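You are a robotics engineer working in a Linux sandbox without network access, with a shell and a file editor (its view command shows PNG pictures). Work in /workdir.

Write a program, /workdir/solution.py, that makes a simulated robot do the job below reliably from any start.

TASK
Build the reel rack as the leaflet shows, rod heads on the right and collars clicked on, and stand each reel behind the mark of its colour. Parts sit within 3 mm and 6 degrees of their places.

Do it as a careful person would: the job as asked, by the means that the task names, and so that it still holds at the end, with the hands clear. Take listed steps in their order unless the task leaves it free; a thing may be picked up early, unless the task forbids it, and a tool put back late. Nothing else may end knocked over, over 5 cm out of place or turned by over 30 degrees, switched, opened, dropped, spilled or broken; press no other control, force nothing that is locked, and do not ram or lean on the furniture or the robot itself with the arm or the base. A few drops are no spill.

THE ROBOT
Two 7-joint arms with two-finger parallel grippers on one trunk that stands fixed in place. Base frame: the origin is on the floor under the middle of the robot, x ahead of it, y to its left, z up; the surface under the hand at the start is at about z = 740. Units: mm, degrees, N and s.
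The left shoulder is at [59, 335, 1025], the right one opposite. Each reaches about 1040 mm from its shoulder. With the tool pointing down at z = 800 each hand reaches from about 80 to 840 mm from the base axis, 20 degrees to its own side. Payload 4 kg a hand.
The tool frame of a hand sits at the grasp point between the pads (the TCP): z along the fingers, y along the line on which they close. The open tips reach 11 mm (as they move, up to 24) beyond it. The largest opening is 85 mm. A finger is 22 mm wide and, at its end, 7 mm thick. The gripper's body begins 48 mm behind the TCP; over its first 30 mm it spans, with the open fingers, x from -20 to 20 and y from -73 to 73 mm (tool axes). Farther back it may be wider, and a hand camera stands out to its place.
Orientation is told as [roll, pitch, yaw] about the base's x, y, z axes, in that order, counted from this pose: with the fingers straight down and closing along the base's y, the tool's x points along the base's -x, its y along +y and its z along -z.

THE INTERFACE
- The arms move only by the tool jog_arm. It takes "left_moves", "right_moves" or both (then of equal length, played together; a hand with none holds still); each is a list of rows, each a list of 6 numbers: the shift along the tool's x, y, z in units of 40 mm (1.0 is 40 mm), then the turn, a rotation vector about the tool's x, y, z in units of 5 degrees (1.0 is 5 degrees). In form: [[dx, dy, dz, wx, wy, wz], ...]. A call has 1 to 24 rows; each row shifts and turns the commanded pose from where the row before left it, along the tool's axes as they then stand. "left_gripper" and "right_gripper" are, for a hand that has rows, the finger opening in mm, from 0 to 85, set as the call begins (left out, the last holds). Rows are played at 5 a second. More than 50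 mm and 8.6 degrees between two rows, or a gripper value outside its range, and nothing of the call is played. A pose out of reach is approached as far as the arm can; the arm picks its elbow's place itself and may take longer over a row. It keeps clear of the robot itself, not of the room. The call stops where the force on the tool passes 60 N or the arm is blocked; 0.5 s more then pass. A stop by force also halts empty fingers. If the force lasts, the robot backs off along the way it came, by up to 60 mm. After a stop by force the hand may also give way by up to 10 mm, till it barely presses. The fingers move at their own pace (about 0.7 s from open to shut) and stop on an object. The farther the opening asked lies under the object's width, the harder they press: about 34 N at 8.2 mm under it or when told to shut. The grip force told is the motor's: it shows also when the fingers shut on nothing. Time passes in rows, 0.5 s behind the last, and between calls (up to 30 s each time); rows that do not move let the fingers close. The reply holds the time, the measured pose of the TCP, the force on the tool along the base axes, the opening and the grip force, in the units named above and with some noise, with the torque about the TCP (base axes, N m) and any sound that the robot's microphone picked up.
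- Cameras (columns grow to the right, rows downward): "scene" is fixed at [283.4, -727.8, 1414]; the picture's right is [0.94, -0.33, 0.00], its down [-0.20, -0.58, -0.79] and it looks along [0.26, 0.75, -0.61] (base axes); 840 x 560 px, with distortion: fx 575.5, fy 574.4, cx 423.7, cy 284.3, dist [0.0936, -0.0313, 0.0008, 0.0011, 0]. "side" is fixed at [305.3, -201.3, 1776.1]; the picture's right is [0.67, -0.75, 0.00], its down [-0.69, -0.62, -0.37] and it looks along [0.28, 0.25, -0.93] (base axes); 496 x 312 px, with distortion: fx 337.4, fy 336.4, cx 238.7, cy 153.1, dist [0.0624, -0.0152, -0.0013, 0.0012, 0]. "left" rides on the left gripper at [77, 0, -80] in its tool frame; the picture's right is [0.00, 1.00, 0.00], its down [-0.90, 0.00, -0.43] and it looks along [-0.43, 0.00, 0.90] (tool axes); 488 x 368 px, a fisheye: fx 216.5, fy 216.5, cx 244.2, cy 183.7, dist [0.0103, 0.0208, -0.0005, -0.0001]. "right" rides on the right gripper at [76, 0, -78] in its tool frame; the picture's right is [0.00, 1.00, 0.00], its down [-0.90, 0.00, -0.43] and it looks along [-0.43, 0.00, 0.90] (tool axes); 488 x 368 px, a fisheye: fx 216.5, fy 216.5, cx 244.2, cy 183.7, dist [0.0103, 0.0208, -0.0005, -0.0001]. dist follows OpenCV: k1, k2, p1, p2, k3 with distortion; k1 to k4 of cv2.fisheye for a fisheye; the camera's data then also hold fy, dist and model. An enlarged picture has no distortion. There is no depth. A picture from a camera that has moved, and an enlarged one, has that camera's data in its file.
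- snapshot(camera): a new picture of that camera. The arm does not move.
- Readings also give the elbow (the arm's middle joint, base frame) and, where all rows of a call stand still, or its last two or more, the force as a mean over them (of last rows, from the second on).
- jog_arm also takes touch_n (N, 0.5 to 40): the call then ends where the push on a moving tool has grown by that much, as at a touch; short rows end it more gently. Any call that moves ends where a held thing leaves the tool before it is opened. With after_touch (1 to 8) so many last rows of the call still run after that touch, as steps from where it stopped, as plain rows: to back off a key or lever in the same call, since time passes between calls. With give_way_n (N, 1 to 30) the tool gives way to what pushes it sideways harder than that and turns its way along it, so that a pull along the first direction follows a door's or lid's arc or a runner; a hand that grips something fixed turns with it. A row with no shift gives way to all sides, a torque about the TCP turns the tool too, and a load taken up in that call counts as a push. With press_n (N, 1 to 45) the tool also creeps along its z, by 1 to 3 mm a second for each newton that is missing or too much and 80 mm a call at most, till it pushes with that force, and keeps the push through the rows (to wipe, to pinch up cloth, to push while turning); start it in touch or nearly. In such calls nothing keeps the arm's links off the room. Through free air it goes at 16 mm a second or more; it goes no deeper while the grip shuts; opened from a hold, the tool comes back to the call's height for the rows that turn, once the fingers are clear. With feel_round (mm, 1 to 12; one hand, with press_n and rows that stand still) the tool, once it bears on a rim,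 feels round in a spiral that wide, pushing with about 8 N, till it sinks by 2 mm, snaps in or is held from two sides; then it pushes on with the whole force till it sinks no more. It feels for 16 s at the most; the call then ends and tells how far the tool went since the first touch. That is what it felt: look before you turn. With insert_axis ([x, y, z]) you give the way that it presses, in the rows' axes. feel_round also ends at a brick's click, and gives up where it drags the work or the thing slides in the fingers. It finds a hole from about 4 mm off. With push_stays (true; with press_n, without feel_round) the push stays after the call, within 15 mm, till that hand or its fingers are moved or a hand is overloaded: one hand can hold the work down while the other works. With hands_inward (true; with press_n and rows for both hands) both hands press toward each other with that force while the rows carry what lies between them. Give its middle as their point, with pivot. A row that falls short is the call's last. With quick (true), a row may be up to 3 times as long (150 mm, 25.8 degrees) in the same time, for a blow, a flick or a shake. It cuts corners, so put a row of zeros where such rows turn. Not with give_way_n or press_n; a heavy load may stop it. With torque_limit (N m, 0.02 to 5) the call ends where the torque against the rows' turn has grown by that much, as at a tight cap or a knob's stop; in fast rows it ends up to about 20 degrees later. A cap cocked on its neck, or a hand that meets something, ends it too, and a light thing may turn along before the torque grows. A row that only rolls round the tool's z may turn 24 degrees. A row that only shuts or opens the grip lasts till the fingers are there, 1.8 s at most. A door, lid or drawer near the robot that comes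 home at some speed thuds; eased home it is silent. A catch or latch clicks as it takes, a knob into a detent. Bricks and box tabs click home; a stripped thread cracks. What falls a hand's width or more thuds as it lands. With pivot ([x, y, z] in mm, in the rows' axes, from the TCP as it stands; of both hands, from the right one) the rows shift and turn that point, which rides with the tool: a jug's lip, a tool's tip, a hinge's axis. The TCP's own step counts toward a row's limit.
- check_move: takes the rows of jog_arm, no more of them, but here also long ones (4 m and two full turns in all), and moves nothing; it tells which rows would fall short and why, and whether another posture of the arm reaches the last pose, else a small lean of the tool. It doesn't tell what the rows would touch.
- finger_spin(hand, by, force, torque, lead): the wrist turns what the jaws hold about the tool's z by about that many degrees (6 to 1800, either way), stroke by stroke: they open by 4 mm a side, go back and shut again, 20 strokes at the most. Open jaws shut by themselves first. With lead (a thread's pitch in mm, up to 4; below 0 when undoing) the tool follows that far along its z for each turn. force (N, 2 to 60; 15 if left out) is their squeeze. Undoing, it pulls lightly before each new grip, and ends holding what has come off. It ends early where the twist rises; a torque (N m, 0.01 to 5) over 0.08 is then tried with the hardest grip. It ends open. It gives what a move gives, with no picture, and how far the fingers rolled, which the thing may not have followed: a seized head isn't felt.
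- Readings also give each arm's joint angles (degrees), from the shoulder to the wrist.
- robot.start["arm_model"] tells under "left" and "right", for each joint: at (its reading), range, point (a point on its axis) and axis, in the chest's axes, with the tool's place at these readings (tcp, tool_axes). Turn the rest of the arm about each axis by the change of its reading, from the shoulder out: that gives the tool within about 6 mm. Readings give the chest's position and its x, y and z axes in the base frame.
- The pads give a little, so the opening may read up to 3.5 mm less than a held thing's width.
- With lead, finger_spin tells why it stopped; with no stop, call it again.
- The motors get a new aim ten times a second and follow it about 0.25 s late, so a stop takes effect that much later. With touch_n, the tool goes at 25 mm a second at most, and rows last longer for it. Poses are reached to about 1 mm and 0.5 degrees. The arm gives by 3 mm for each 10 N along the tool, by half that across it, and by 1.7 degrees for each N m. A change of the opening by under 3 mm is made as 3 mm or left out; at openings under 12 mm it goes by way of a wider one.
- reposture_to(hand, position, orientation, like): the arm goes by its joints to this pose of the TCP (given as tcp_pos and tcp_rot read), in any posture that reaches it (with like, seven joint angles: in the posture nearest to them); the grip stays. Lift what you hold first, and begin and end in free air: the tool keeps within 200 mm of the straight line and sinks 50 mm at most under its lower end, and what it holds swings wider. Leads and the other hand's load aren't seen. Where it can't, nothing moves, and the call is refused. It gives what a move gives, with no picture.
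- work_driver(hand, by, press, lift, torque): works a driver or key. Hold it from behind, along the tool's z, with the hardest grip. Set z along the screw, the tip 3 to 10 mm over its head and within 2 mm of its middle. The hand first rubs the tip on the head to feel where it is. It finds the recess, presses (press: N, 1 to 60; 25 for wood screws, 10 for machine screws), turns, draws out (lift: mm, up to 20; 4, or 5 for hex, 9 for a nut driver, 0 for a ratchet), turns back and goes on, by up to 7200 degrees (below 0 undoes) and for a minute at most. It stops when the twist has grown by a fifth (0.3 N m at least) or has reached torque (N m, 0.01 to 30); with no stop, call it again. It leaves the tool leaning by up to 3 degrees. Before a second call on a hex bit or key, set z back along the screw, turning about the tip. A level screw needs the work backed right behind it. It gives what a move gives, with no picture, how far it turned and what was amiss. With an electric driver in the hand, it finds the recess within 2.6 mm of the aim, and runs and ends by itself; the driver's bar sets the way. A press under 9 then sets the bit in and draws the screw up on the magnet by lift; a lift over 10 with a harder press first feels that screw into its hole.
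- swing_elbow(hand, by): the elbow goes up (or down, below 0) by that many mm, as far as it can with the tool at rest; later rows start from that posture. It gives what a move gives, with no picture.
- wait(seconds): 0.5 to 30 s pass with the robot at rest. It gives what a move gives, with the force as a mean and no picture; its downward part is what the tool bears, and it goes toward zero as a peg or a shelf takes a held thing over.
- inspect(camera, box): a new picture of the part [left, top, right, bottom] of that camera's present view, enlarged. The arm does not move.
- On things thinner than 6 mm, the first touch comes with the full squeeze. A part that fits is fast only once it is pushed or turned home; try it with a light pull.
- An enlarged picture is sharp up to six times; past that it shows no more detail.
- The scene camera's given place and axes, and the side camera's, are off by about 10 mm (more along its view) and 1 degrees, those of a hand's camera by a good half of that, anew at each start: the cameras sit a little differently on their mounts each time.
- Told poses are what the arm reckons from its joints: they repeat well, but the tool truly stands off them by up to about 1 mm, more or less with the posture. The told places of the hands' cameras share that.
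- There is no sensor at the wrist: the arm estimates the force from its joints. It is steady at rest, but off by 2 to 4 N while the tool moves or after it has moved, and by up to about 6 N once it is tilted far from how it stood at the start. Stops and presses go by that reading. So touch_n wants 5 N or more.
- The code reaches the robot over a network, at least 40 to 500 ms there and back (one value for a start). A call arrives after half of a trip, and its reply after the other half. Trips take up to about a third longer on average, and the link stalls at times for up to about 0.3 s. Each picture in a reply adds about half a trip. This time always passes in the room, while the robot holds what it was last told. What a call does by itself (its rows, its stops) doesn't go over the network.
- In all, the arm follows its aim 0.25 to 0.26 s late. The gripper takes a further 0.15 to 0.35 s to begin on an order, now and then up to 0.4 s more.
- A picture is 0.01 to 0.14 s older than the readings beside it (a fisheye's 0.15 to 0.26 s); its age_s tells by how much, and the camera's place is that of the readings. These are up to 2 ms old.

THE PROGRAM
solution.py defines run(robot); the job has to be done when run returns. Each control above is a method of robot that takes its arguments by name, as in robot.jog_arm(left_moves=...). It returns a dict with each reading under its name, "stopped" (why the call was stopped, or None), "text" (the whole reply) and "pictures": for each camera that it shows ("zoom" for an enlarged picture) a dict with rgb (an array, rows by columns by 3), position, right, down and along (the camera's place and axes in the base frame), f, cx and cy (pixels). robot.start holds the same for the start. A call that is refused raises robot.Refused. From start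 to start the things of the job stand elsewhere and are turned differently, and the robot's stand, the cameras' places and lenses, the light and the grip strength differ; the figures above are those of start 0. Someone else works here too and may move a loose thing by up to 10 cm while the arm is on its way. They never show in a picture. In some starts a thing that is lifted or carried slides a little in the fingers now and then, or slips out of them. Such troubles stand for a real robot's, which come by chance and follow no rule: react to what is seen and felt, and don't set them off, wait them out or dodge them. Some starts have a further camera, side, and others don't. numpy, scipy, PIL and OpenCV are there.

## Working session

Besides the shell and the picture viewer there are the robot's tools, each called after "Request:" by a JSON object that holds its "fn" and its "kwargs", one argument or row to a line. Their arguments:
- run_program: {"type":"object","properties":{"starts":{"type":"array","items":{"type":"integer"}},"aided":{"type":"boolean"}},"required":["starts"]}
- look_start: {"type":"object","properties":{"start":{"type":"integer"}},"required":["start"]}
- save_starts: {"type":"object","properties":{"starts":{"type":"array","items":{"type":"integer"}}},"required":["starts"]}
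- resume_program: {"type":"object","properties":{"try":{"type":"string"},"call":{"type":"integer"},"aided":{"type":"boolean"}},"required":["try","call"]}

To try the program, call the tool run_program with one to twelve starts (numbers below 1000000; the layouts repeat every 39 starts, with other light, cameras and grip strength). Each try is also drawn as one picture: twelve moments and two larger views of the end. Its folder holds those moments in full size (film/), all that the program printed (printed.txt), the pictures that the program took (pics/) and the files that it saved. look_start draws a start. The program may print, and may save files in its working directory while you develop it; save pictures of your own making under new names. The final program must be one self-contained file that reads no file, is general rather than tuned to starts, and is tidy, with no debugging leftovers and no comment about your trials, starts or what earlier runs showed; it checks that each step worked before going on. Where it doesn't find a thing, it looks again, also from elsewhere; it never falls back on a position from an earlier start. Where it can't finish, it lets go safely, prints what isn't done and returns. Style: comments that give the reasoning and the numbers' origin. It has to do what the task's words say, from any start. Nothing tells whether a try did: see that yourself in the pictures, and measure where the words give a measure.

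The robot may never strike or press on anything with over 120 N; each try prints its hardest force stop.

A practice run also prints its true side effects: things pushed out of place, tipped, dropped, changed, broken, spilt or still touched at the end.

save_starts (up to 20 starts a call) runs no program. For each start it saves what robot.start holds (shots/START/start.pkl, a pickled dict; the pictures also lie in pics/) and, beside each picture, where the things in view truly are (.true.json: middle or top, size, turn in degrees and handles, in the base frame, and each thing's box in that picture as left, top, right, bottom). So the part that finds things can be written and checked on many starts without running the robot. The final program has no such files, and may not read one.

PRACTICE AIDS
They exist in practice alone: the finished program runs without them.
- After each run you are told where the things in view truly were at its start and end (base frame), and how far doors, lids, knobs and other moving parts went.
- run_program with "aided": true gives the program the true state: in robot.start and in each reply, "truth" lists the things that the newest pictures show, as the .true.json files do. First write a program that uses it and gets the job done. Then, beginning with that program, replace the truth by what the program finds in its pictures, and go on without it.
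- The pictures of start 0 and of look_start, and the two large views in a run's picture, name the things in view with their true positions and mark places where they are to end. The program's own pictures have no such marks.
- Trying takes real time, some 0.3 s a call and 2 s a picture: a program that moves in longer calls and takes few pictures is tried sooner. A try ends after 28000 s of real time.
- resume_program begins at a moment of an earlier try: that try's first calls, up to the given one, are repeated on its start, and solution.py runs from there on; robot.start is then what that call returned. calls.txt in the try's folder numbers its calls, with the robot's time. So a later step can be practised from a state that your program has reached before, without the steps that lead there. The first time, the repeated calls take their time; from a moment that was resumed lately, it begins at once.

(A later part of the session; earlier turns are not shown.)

```bash
cd /workdir; wc -l src/*.py; ls runs | tail -5; ls runs/037_start118 runs/037_start118/st; cat dev/t41.py dev/st.py
```

```text
     8 src/00_doc.py
    90 src/10_geometry.py
    84 src/20_shape.py
   112 src/30_parts.py
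   235 src/40_fit.py
   223 src/50_detect.py
    70 src/55_table.py
   244 src/60_hand.py
   150 src/65_plan.py
   229 src/70_bench.py
   135 src/75_handle.py
   461 src/80_job.py
  2041 total
032_start117
032_start118
032_start119
032_start99
037_start118
runs/037_start118:
calls.txt
film
film.png
log.txt
o
pics
printed.txt
solution.py
st
v

runs/037_start118/st:
000_t0.0.pkl
020_t33.3.pkl
038_t87.7.pkl
079_t189.0.pkl
106_t231.2.pkl
132_t268.3.pkl
159_t307.6.pkl
190_t398.5.pkl
222_t517.4.pkl
248_t616.9.pkl
275_t720.0.pkl
302_t822.1.pkl
328_t918.9.pkl
exec(open('st.py').read())
run,i,kind=sys.argv[1],int(sys.argv[2]),sys.argv[3]
job=state(run,i)
seat=next(s for s in SEATS if s.name not in job.fitted)
for part in [p for p in job.loose if p.kind==kind][:2]:
  print(part.middle,heading(part.T[:3,0]),part.lie.steps,seat.name)
  reliefs=[job.relief(m,without=part) for m in (0,2,5)]
  for rank,grip in enumerate(OTHER_GRIPS.get(kind,[])+GRIPS[kind]):
    rows=[]; n=0
    for tool in grip.tools(part.T):
        n+=1
        for hand in job.rig.hands:
            ok=hand.can_take(tool) and hand.can_take(backed_off(tool,40))
            if not ok: continue
            points=swept([backed_off(tool,b) for b in (0,15,40)],make_hand(grip.opening).skin)
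            c=[r.clearance(points).min() for r in reliefs]
            P=points.reshape(-1,3); cells=(P[:,:2]-MAP_CORNER).astype(int).clip(0,MAP_SIZE-1); d=P[:,2]-reliefs[0].top[cells[:,0],cells[:,1]]
            rows.append((round(c[0],1),hand.name,lean_and_yaw(tool),P[d.argmin()].round(),job.suits(Load(hand,part,grip,tool),seat)))
    rows.sort(key=lambda r:-r[0]); print(rank,n,len(rows)); [print('  ',r) for r in rows[:3]]
mapimg(job).resize((1080,630)).save('/workdir/tmp/map.png')
# loads a saved job state offline
exec(open('/workdir/dev/tk.py').read())
def LOG(*a): print(*a)
def DRAW(*a): pass
def TRUE(*a): pass
def _named():
    g=globals(); t={('class',k):v for k,v in g.items() if isinstance(v,type) and v.__module__==Job.__module__}
    t.update({('shape',k):v for k,v in SHAPES.items()})
    t.update({('lie',k,i):l for k,v in LIES.items() for i,l in enumerate(v)})
    t.update({('deliv',k):v for k,v in AS_DELIVERED.items() if v not in LIES[k]})
    t.update({('grip',k,i):l for k,v in GRIPS.items() for i,l in enumerate(v)})
    t.update({('ogrip',k,i):l for k,v in OTHER_GRIPS.items() for i,l in enumerate(v)})
    t.update({('seat',s.name):s for s in SEATS}); t[('robot',)]=None
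    return t
def state(run,i=1):
    t=_named()
    class U(pickle.Unpickler):
        def persistent_load(self,k): return t[k]
    f=sorted(glob.glob(f'/workdir/runs/{run}/st/*'))[i]
    job=U(open(f,'rb')).load()['job']; job.clutter=job.clutter.repeat(MAP_CELL,0).repeat(MAP_CELL,1); return job
def mapimg(job):
    im=np.clip((job.clutter-TABLE)*4,0,255).astype('u1'); im=np.dstack([im]*3)
    R=Relief(np.zeros_like(job.clutter),job.loose+job.assembly(),0).top>0; im[R,1]=160
    return Image.fromarray(im[::-1,::-1])
```

```bash
cd /workdir; cat src/65_plan.py src/70_bench.py
```

```text
# ----------------------------------------------------------------------------
# Where parts go, and how they are held
# ----------------------------------------------------------------------------

HOVER = 105.0  # this far back from a grasp, the hand's camera has the part in the middle of its view
REEL_Z = ROD_Z + np.sqrt((REEL_RADIUS + ROD_RADIUS) ** 2 - HOLE_Y ** 2)  # a reel rests on both rods
ROUND = ("rod", "collar") + COLOURS  # their turn about their own x doesn't matter


def twins(kind, T):
    """The poses in which a part looks the same as at T."""
    return [T] if kind in ("base", "rod") else [T, T @ pose(axes=turn(X if kind == "collar" else Z, 180))]


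class Seat:
    """A part's place in the rack's axes. It goes in along 'way', from 'standoff' mm before the place, with the
    hand's camera on the side 'camera'. 'eyes' are the directions from which the free hand watches, and 'leads'
    the part's points that have to hit their holes. With 'lanes', it comes from so far behind the rack."""

    def __init__(self, name, kind, hand, T, way, standoff, camera, eyes, leads=((0, 0, 0),), lanes=()):
        self.name, self.kind, self.hand, self.T = name, kind, hand, T
        self.way, self.standoff, self.camera, self.eyes, self.leads, self.lanes = way, standoff, camera, eyes, leads, lanes

    def holds(self, T):
        """Whether a part at T, in the rack's axes, sits within the task's 3 mm and 6 degrees.
        A rod may stand out three times as far: its collar draws it home."""
        if self.kind in ROUND:
            angle = min(angle_between(P[:3, 0], T[:3, 0]) for P in twins(self.kind, self.T))
        else:
            angle = min(apart(P, T)[1] for P in twins(self.kind, self.T))
        off = apply(inv(self.T), T[:3, 3]) / [3 if self.kind == "rod" else 1, 1, 1]
        return np.linalg.norm(off) < 3 and angle < 6


LANES = (125, 112, 95)  # the longer the better, as far as the arm reaches
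ROD_SIDES = (("back", HOLE_Y), ("front", -HOLE_Y))
SEATS = (  # in the leaflet's order
    [Seat(f"divider {i + 1}", "divider", "left", pose((x, 0, SLOT_FLOOR)), -Z, 38, Y, [(0.85, 0, 1)],
          [(0, -52, 0), (0, 52, 0)], LANES) for i, x in enumerate(SLOTS)]
    + [Seat(f"{side} rod", "rod", "right", level((WALL_OUTSIDE, y, ROD_Z + 1), 180), -X, ROD_LENGTH + 14, X,
            [(-0.45, -0.8, 0.85), (-0.45, 0.15, 1)], [(ROD_LENGTH, 0, 0)]) for side, y in ROD_SIDES]
    + [Seat(f"{side} collar", "collar", "left", pose((-WALL_OUTSIDE - COLLAR_LENGTH / 2, y, ROD_Z - 0.5)), X, 24, -X,
            [(0.7, 0, 1)]) for side, y in ROD_SIDES]
    + [Seat("tape guide", "guide", "left", pose((0, PEG_Y, PLATE_TOP)), -Z, 26, -Y, [(0.85, -0.3, 0.9)],
            [(-73, 0, 0), (73, 0, 0)])]
    + [Seat(f"{colour} reel", colour, "left", pose((x, 0, REEL_Z)), -Z, 62, Y, [(0.85, 0, 1)], lanes=LANES)
       for colour, x in zip(COLOURS, BAYS)])


class Fitted(Body):
    """A part in its seat: it goes wherever the rack goes."""

    def __init__(self, seat, rack):
        super().__init__(SHAPES[seat.kind], rack.chain[0], Link(seat.T))
        self.seat, self.kind = seat, seat.kind


class Grip:
    """A way to pinch a part, in its own axes: the pads close along 'across' on 'width' mm, from 'opening'. The tips
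    go 'bite' mm beyond 'point', or up to 'spare' less where they would meet the table or the part's own 'floor'.
    The hand may lean by up to 'lean' about the closing line, and roll by up to 'roll' across it.
    With 'ahead', the camera is on the other side."""

    def __init__(self, across, point, width, opening, bite, spare=4.5, floor=-np.inf, lean=30, roll=0, ahead=None):
        self.across, self.point, self.width, self.opening = across, point, width, opening
        self.bite, self.spare, self.floor, self.ahead = bite, spare, floor, ahead
        self.tilts = list(itertools.product(range(-lean, lean + 1, 6), range(-roll, roll + 1, 6)))

    def tools(self, T):
        """The tool's poses on a part at T."""
        across = T[:3, :3] @ self.across
        if abs(across[2]) > 0.71:
            return
        down, tip = unit(across * across[2] - Z), finger_tip(self.width)
        corners = box([-11, 11], np.array([-1, 1]) * (self.opening / 2 + 7), [tip])
        for y, (lean, roll) in itertools.product((across, -across), self.tilts):
            axes = np.c_[np.cross(y, down), y, down] @ turn(Y, lean) @ turn(X, roll)
            tool = pose(apply(T, self.point) + (self.bite - tip) * axes[:, 2], axes)
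            lack = max(0, TABLE + 1.4 - apply(tool, corners)[:, 2].min(), self.floor - apply(inv(T) @ tool, corners)[:, 2].min())
            if lack < -self.spare * axes[2, 2] and (self.ahead is None or axes[:, 0] @ T[:3, :3] @ self.ahead < 0):
                yield backed_off(tool, lack / -axes[2, 2])


# The grips with which a part can go into the rack.
GRIPS = {
    # The fingers go into the second and fourth slot, over the base's centre of weight.
    "base": [Grip(X, (0, -13, PLATE_TOP), 60.2, 66, 5.5, 2.5, floor=SLOT_FLOOR + 1.5)],
    "divider": [Grip(X, (0, y, 51), 12, opening, 10) for opening in (19, 16) for y in (0, -10, 10)],
    # The pads stay 2 mm behind the head's face and 3.5 mm behind the collar's, which have to meet the wall.
    "rod": [Grip(Y, (-13, 0, 0), 2 * HEAD_RADIUS, 28, 7, 3.5, lean=0, roll=30, ahead=X)],
    "collar": [Grip(Y, (-6.2, 0, 0), 2 * COLLAR_RADIUS, 28, 7.2, 3, lean=12, ahead=X)],
    # By its middle tooth: there is no room for a finger between the guide and the dividers.
    "guide": [Grip(X, (0, 0, 16), TOOTH, 23, 3.6, 3, floor=12.3)],
    **{colour: [Grip(X, (0, 0, 0), REEL_WIDTH, 28, 28 - REEL_RADIUS)] for colour in COLOURS}}

# Further grips, to bring a part nearer or to turn it over: leaned one way to take it, the other way to lay it down.
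# There is none for a reel that lies flat: it is wider than the hand opens.
OTHER_GRIPS = {
    "divider": [Grip(Z, (0, 0, 31), DIVIDER_HEIGHT, 72, 4.5, 11, lean=48)]
               + [Grip(X, (0, y, 38), 12, 21, 8, lean=54) for y in (-30, 30)],
    "rod": [Grip(Y, (-8, 0, 0), 2 * HEAD_RADIUS, 28, 7, 3.5, lean=18, roll=24)],
    "collar": [Grip(Y, (0, 0, 0), 2 * COLLAR_RADIUS, 27, 7.2, 12, lean=54, roll=12),
               Grip(X, (0, 0, 0), COLLAR_LENGTH, 24, 7.2, 6, roll=6)],
    "guide": [Grip(Y, (0, 0, 10), 14.2, 23, 6), Grip(X, (0, 0, 16), TOOTH, 23, 3.6, 11, floor=4, lean=48)]}


class Load(Body):
    """A part in a hand, which is the first link of its chain. The second is its slide between the pads."""
    SLIDE = [5, 0.8, 5, 0.7, 6, 0.7]

    def __init__(self, hand, part, grip, tool):
        pinch = pose((0, 0, finger_tip(grip.width) - 8))
        super().__init__(part.shape, hand, Link(pinch, self.SLIDE), Link(inv(tool @ pinch) @ part.T))
        self.hand, self.part, self.kind, self.grip, self.grasp = hand, part, part.kind, grip, tool

    @property
    def in_hand(self):
        return self.chain[1].T @ self.chain[2].T

    @property
    def sag(self):
        """How far the part can slide and swing down before it leaves the fingers."""
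        return 8.0 if self.kind in ("base", "collar") else 22.0

    def search(self, views):
        """Fits the slide to the pictures: from where it was and, while that fits badly, from farther off."""
        (_, slide, grasp), before, trials = self.chain, self.chain[1].T, []
        pairs, size = [(view.loosened(None), self) for view in views], 0.4 if self.kind == "collar" else 1
        if self.kind == "collar":  # pinched across its corners, it may roll onto its flats
            grasp.T = grasp.first @ pose(axes=turn(X, 30 * (self.hand.gap < COLLAR_RADIUS + COLLAR_FLAT)))
        for swing, x, z in itertools.product((0, -15, 15, -30, 30, -45, 45), (0, -12, 12), (0, 10, -10)):
            slide.T = before @ from_twist(size * np.array([x, 0, z, 0, swing, 0]))
            trials.append((np.mean(fit(pairs, np.maximum(size * np.array([9, 9, 6, 4, 2.5, 1.5, 1]), 1))), slide.T))
            if trials[-1][0] > 0.7:
                break
        slide.T = max(trials, key=lambda trial: trial[0])[1]

    def seen_at(self, T):
        self.chain[1].T = inv(self.hand.T) @ T @ inv(self.chain[2].T)

    def tools_for(self, T):
        """The tool's poses that put the part at T; a round one is turned about its axis till the tool is most upright."""
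        tool, roll = inv(self.in_hand), self.kind in ROUND and abs(T[2, 0]) < 0.5
        return [P @ pose(axes=turn(X, roll * (heading(-P[2, 1:3]) - heading(tool[1:3, 2])))) @ tool for P in twins(self.kind, T)]


def backed_off(T, distance):
    return T @ pose((0, 0, -distance))


# ----------------------------------------------------------------------------
# Knowing the table, and getting about over it
# ----------------------------------------------------------------------------

HEADROOM = 9.5  # mm over whatever a hand or its load passes
CREEP = 6.0     # and so much more for a load, which may slide down a little in the fingers
KIT = {**dict.fromkeys(COLOURS, 1), "rod": 2, "divider": 5, "guide": 1, "collar": 2}  # easiest to tell first
PLATE = box([-93, 93], [-91, 58], [PLATE_TOP])


class Bench:
    """Where everything is, how the hands get round it, and how they look at it."""

    def __init__(self, robot):
        self.rig = Rig(robot)
        self.rack, self.load = None, None
        self.loose, self.fitted, self.tote = [], {}, []
        self.disturbed = set()  # the kinds that may no longer lie as they were laid out
        self.misses = collections.defaultdict(list)  # for each kind, where one was expected and couldn't be taken
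        self.clutter = np.full(MAP_SIZE, TABLE + 110, np.float32)  # until surveyed: as high as the reels

    def assembly(self):
        held = self.load and self.load.part
        return [self.rack, *self.fitted.values()] if self.rack and self.rack is not held else []

    def still_loose(self, kind):
        return KIT[kind] - sum(body.kind == kind for body in self.fitted.values())

    def missed(self, part):
        return sum(np.linalg.norm(part.middle - miss) < 15 for miss in self.misses[part.kind])

    def relief(self, margin, without=None, low_clutter=True):
        clutter = self.clutter if low_clutter else np.where(self.clutter > TABLE + LOW_CLUTTER, self.clutter, TABLE)
        return Relief(clutter, [body for body in self.loose + self.assembly() if body is not without], margin)

    def crowded(self, hand, poses):
        other = self.rig.other(hand).body()
        return any(overlap(hand.body(T), other, 30.0) for T in poses[::-3])

    def make_room(self, hand, poses):
        if self.crowded(hand, poses):
            if self.load and self.load.hand is not hand:
                raise Setback("the hands are in each other's way")
            self.park(self.rig.other(hand))

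    def hop(self, hand, goal, gap):
        """The goals that lead an empty hand straight to the goal or, if anything is in the way, just over it."""
        line = np.array([hand.aim] + hand.path([goal], 8.0))
        lack = HEADROOM - self.relief(8).clearance(swept(line, make_hand(round(max(hand.gap, gap))).skin))
        height = (line[:, 2, 3] + lack).max()
        return [shifted(T, Z * max(height - T[2, 3], 0)) for T in (hand.aim, goal) if lack.max() > 0] + [goal]

    def travel(self, hand, goal, gap):
        """Goes to the goal. Fingers that stand between things are lifted out before they open."""
        goals = self.hop(hand, goal, gap)
        self.make_room(hand, hand.path(goals, FAST))
        if len(goals) > 1 and gap > hand.gap + 5:
            hand.move(goals.pop(0))
        hand.move(*goals, grip=gap, rest=1)
        hand.raise_elbow()

    def park(self, hand):
        at = np.array([400, hand.side * 430, 1020])
        if np.linalg.norm(hand.T[:3, 3] - at) > 5:
            goal = tool_down(at, heading(at - hand.shoulder) + np.clip(hand.winding(hand.aim), 60, 300))
            hand.move(*self.hop(hand, goal, hand.gap))
            hand.raise_elbow()
        if hand.twisted:
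            hand.untwist()

    def carry(self, goal):
        """Takes the load to the goal, slowly and by the way on which it would fall least far: over the table if it can."""
        load, hand, relief = self.load, self.load.hand, self.relief(8)
        held, fingers = apply(load.in_hand, load.shape.skin), make_hand(round(hand.gap)).skin
        start, end = hand.aim[:2, 3], goal[:2, 3]

        def route(via, turning, stride=1):
            """The turning poses along two straight legs, each as low as it may be, and the legs' length."""
            poses, legs = np.array([hand.aim] + turning), np.cumsum(np.linalg.norm([0 * via, via - start, end - via], axis=1))
            for axis in (0, 1):
                poses[:, axis, 3] = np.interp(np.linspace(0, legs[-1], len(poses)), legs, [start[axis], via[axis], end[axis]])
            points = swept(poses, held[::stride])
            poses[:, 2, 3] += HEADROOM - np.min([relief.clearance(swept(poses, fingers[::stride])), relief.clearance(points) - CREEP,
                                                 points[..., 2].min(1) - TABLE - load.sag], 0)
            return poses, legs[-1]

        def risk(via):
            poses, length = route(via, turning, 5)
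            return length * np.mean((swept(poses, held[::5])[..., 2].min(1) - TABLE) ** 2)

        turning = hand.path([goal], FAST, rows=40)
        low = np.maximum(np.minimum(start, end) - 180, WORK_AREA[0] + 90)  # well away from the table's edge
        high = np.minimum(np.maximum(start, end) + 180, WORK_AREA[1] - 90)
        vias = sorted([(start + end) / 2, *grid(*map(np.arange, low, high, (45, 45))).reshape(-1, 2)], key=risk)
        via = next((via for via in vias if all(hand.can_take(T, 6) for T in route(via, turning, 5)[0])), (start + end) / 2)
        length = np.linalg.norm(via - start) + np.linalg.norm(end - via)
        poses, _ = route(via, hand.path([goal], FAST, rows=int(length / CARRY) + 1))
        # It rises a row before it has to, and no faster than it goes; it doesn't dip under a high goal at the end.
        heights, rows = ndimage.maximum_filter1d(poses[:, 2, 3], 3), np.arange(len(poses))
        heights[-1] = max(heights[-1], goal[2, 3])
        poses[:, 2, 3] = (heights - CARRY * np.abs(rows - rows[:, None])).max(1)
        rise, sink = (np.linspace(a, b, 2 + int(apart(a, b)[0] / CARRY)) for a, b in ((hand.aim, poses[0]), (poses[-1], goal)))
        self.make_room(hand, poses)
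        LOG('carry', load.kind, 'via', via, 'length %.0f' % length, 'fall', (swept(poses, held)[..., 2].min(1) - TABLE).round()[::3])
        self.rig.play({hand: [*rise[1:], *poses, *sink, goal]})
        hand.raise_elbow()

    def look(self, hand, points, margin=10.0):
        view = hand.photograph(points, margin)
        view.screens += self.assembly() + ([self.load] if self.load else [])
        return view

    def watch(self, hand, points, toward_eye, distances=(300, 350, 400, 450), margin=10.0):
        """Photographs the points from about that direction, with the least awkward pose of the hand."""
        target, mount, relief, choices = (points.min(0) + points.max(0)) / 2, hand.mount.T, self.relief(15), []
        for detour in (np.zeros(3), *(angle * way for angle in (12, 24) for way in (X, -X, Y, -Y))):
            ray = -Rotation.from_rotvec(detour, degrees=True).apply(unit(toward_eye))
            for yaw in range(0, 360, 15):
                upright = tool_down((0, 0, 0), yaw)[:3, :3]
                swing = Rotation.align_vectors(ray, upright @ mount[:3, 2])[0].as_rotvec(degrees=True)
                lean = max(np.linalg.norm(swing) - 10, 0)  # 10 degrees off the camera's axis is clear of the fingers
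                axes = turn(swing, lean) @ upright
                for distance in distances:
                    T = pose(target - distance * ray - axes @ mount[:3, 3], axes)
                    if lean < 35 and hand.can_take(T):
                        swivel = abs(hand.winding(T) - hand.winding(hand.aim))
                        choices.append((lean + 3 * np.linalg.norm(detour) + 0.1 * swivel + 0.2 * distance, T))
        for _, T in sorted(choices, key=lambda choice: choice[0]):
            if relief.clearance(apply(T, make_hand(85).skin)) > 15 and not (
                    self.load and (self.crowded(hand, [T]) or self.crowded(hand, hand.path(self.hop(hand, T, 85), FAST)))):
                self.travel(hand, T, 85)
                return self.look(hand, points, margin)
        raise Setback(f"the {hand.name} hand has nowhere to watch from")

    def wide_views(self, thorough=False):
        """Four pictures from 300 mm up that cover the table; if thorough, four more from nearer and farther."""
        views = []
        for hand in self.rig.hands:
            if hand.T[2, 3] < 1000 or hand.side * hand.T[1, 3] < 0 or hand.twisted:
                self.park(hand)
        for x, *ys in [(540, 130, -370), (540, 370, -130)] + thorough * [(400, 220, -220), (660, 220, -220)]:
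            self.rig.move_both(*([tool_down((x, y, 1040), 90 * np.sign(y))] for y in ys), rest=1,
                               grips=dict.fromkeys(self.rig.hands, 85))
            for hand, y in zip(self.rig.hands, ys):
                views.append(hand.photograph(box([x - 270, x + 310], [y - 220 * hand.side, y + 180 * hand.side], [TABLE]), 0))
        return views

    def survey(self, views):
        """Finds the rack, all parts that are still loose, and what else stands about."""
        self.follow_rack(views)
        table, earlier, self.loose = Survey(views), self.loose, []
        for kind in KIT:
            if self.still_loose(kind):
                lies = usual_lies(kind) if kind in self.disturbed else [AS_DELIVERED[kind]]
                count = self.still_loose(kind) + min(len(self.misses[kind]), 2)  # the best ones may be look-alikes
                self.loose += table.parts(lies, count, [part for part in earlier if part.kind == kind], self.assembly() + self.loose)
        self.tote += [part.middle for part in self.loose if part.kind in COLOURS]
        self.clutter = table.clutter(self.assembly() + self.loose, self.tote)
        LOG('survey', [(p.kind, p.lie.steps, *p.middle.round().tolist(), round(float(p.merit), 2)) for p in self.loose], 'rack', self.rack.middle)
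        return table

    def follow_rack(self, views):
        """Finds the rack again, wherever it has gone."""
        for view in views:
            view.screens = view.hands + self.assembly() + ([self.load] if self.load else [])
        before = self.rack.T
        if refine(self.rack, views).merit < 0.75:
            self.rack.rest_at(before)
            trials = []
            for T in [before] + [T for view in views for T in guesses(view, self.rack.lie, WORK_AREA, 2)]:
                self.rack.rest_at(T)
                trials.append((refine(self.rack, views, (8, 6, 4, 3, 2, 1.2, 0.8)).merit, self.rack.T))
            merit, T = max(trials, key=lambda trial: trial[0])
            self.rack.rest_at(T if merit > 0.4 else before)
            if merit <= 0.4:
                raise Setback("the rack is not in sight")
        self.rack.rest_at(self.rack.T)

    def align(self, views):
        """Fits the rack to close pictures. The first one counts as told; the others may err as their arms do."""
        self.rack.rest_at(self.rack.T)
        before = self.rack.T
        for view in views[1:]:
            view.chain[0].sigma = 2 * ARM_ERROR
        agreements = fit([(view, self.rack) for view in views], (6, 4, 2.5, 1.5, 1, 0.6))
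        LOG('align', np.round(agreements, 2), twist(inv(before) @ self.rack.T))
        for view in views:
            view.chain[0].sigma = None
        if max(agreements) < 0.6:
            self.rack.rest_at(before)
            raise Setback("the rack is not where it was")

    def calibrate(self):
        """Finds the base, and from three pictures of it with each hand turned differently, where the cameras
        truly sit on the hands (up to 16 mm off their told places) and how the two arms' reckonings differ."""
        for hand in self.rig.hands:
            hand.mount.T = hand.told_mount
        wide = self.wide_views(thorough="base" in self.disturbed)
        base, views = find_base(wide, WORK_AREA), []
        if base is None:
            raise Setback("the base is not in sight")
        rack = Part(base.lie, level((*base.T[:2, 3], TABLE), heading(base.T[:3, 0])), [30, 30, 0.1, 0.02, 0.02, 8])
        middle = rack.middle * [1, 1, 0] + Z * TABLE
        for hand in self.rig.hands[::-1]:
            self.park(self.rig.other(hand))
            for winding in (90, 180, 270)[::hand.side]:
                T = tool_down(middle + 175 * Z, heading(middle - hand.shoulder) + winding) @ pose((-45, 0, 0))
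                hand.move(hand.within_reach(T, middle), rest=1)
                views.append(hand.photograph(base.points, 20))
                seen, tool = find_base(views[-1:], middle[:2] + [[-170], [170]]), views[-1].chain[0]
                if seen is None:
                    raise Setback("the base has moved")
                tool.T, tool.sigma = rack.T @ inv(seen.T) @ tool.T, ARM_ERROR  # the fit starts with the edges in place
        for hand in self.rig.hands:
            hand.mount.sigma = np.array([8, 8, 12, 0.7, 0.7, 0.7])
        agreements = fit([(view, rack) for view in views], (2, 2, 1.5, 1, 1, 0.6))
        for hand in self.rig.hands:
            hand.mount.sigma = None
        if min(agreements) < 0.75 or max(apart(view.chain[0].first, view.chain[0].T)[0] for view in views) > 3:
            raise Setback("the pictures of the base don't agree")
        for hand in self.rig.hands:
            tools = [view.chain[0] for view in views if view.chain[1] is hand.mount]
            error = np.mean([apply(tool.T @ inv(tool.first), middle) - middle for tool in tools], 0)
            hand.offset, hand.aim = hand.offset + error, shifted(hand.aim, error)
            LOG('offset', hand.name, hand.offset, np.round(agreements, 2))
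        self.rack = Part(base.lie, rack.T)
        self.survey(wide)
```

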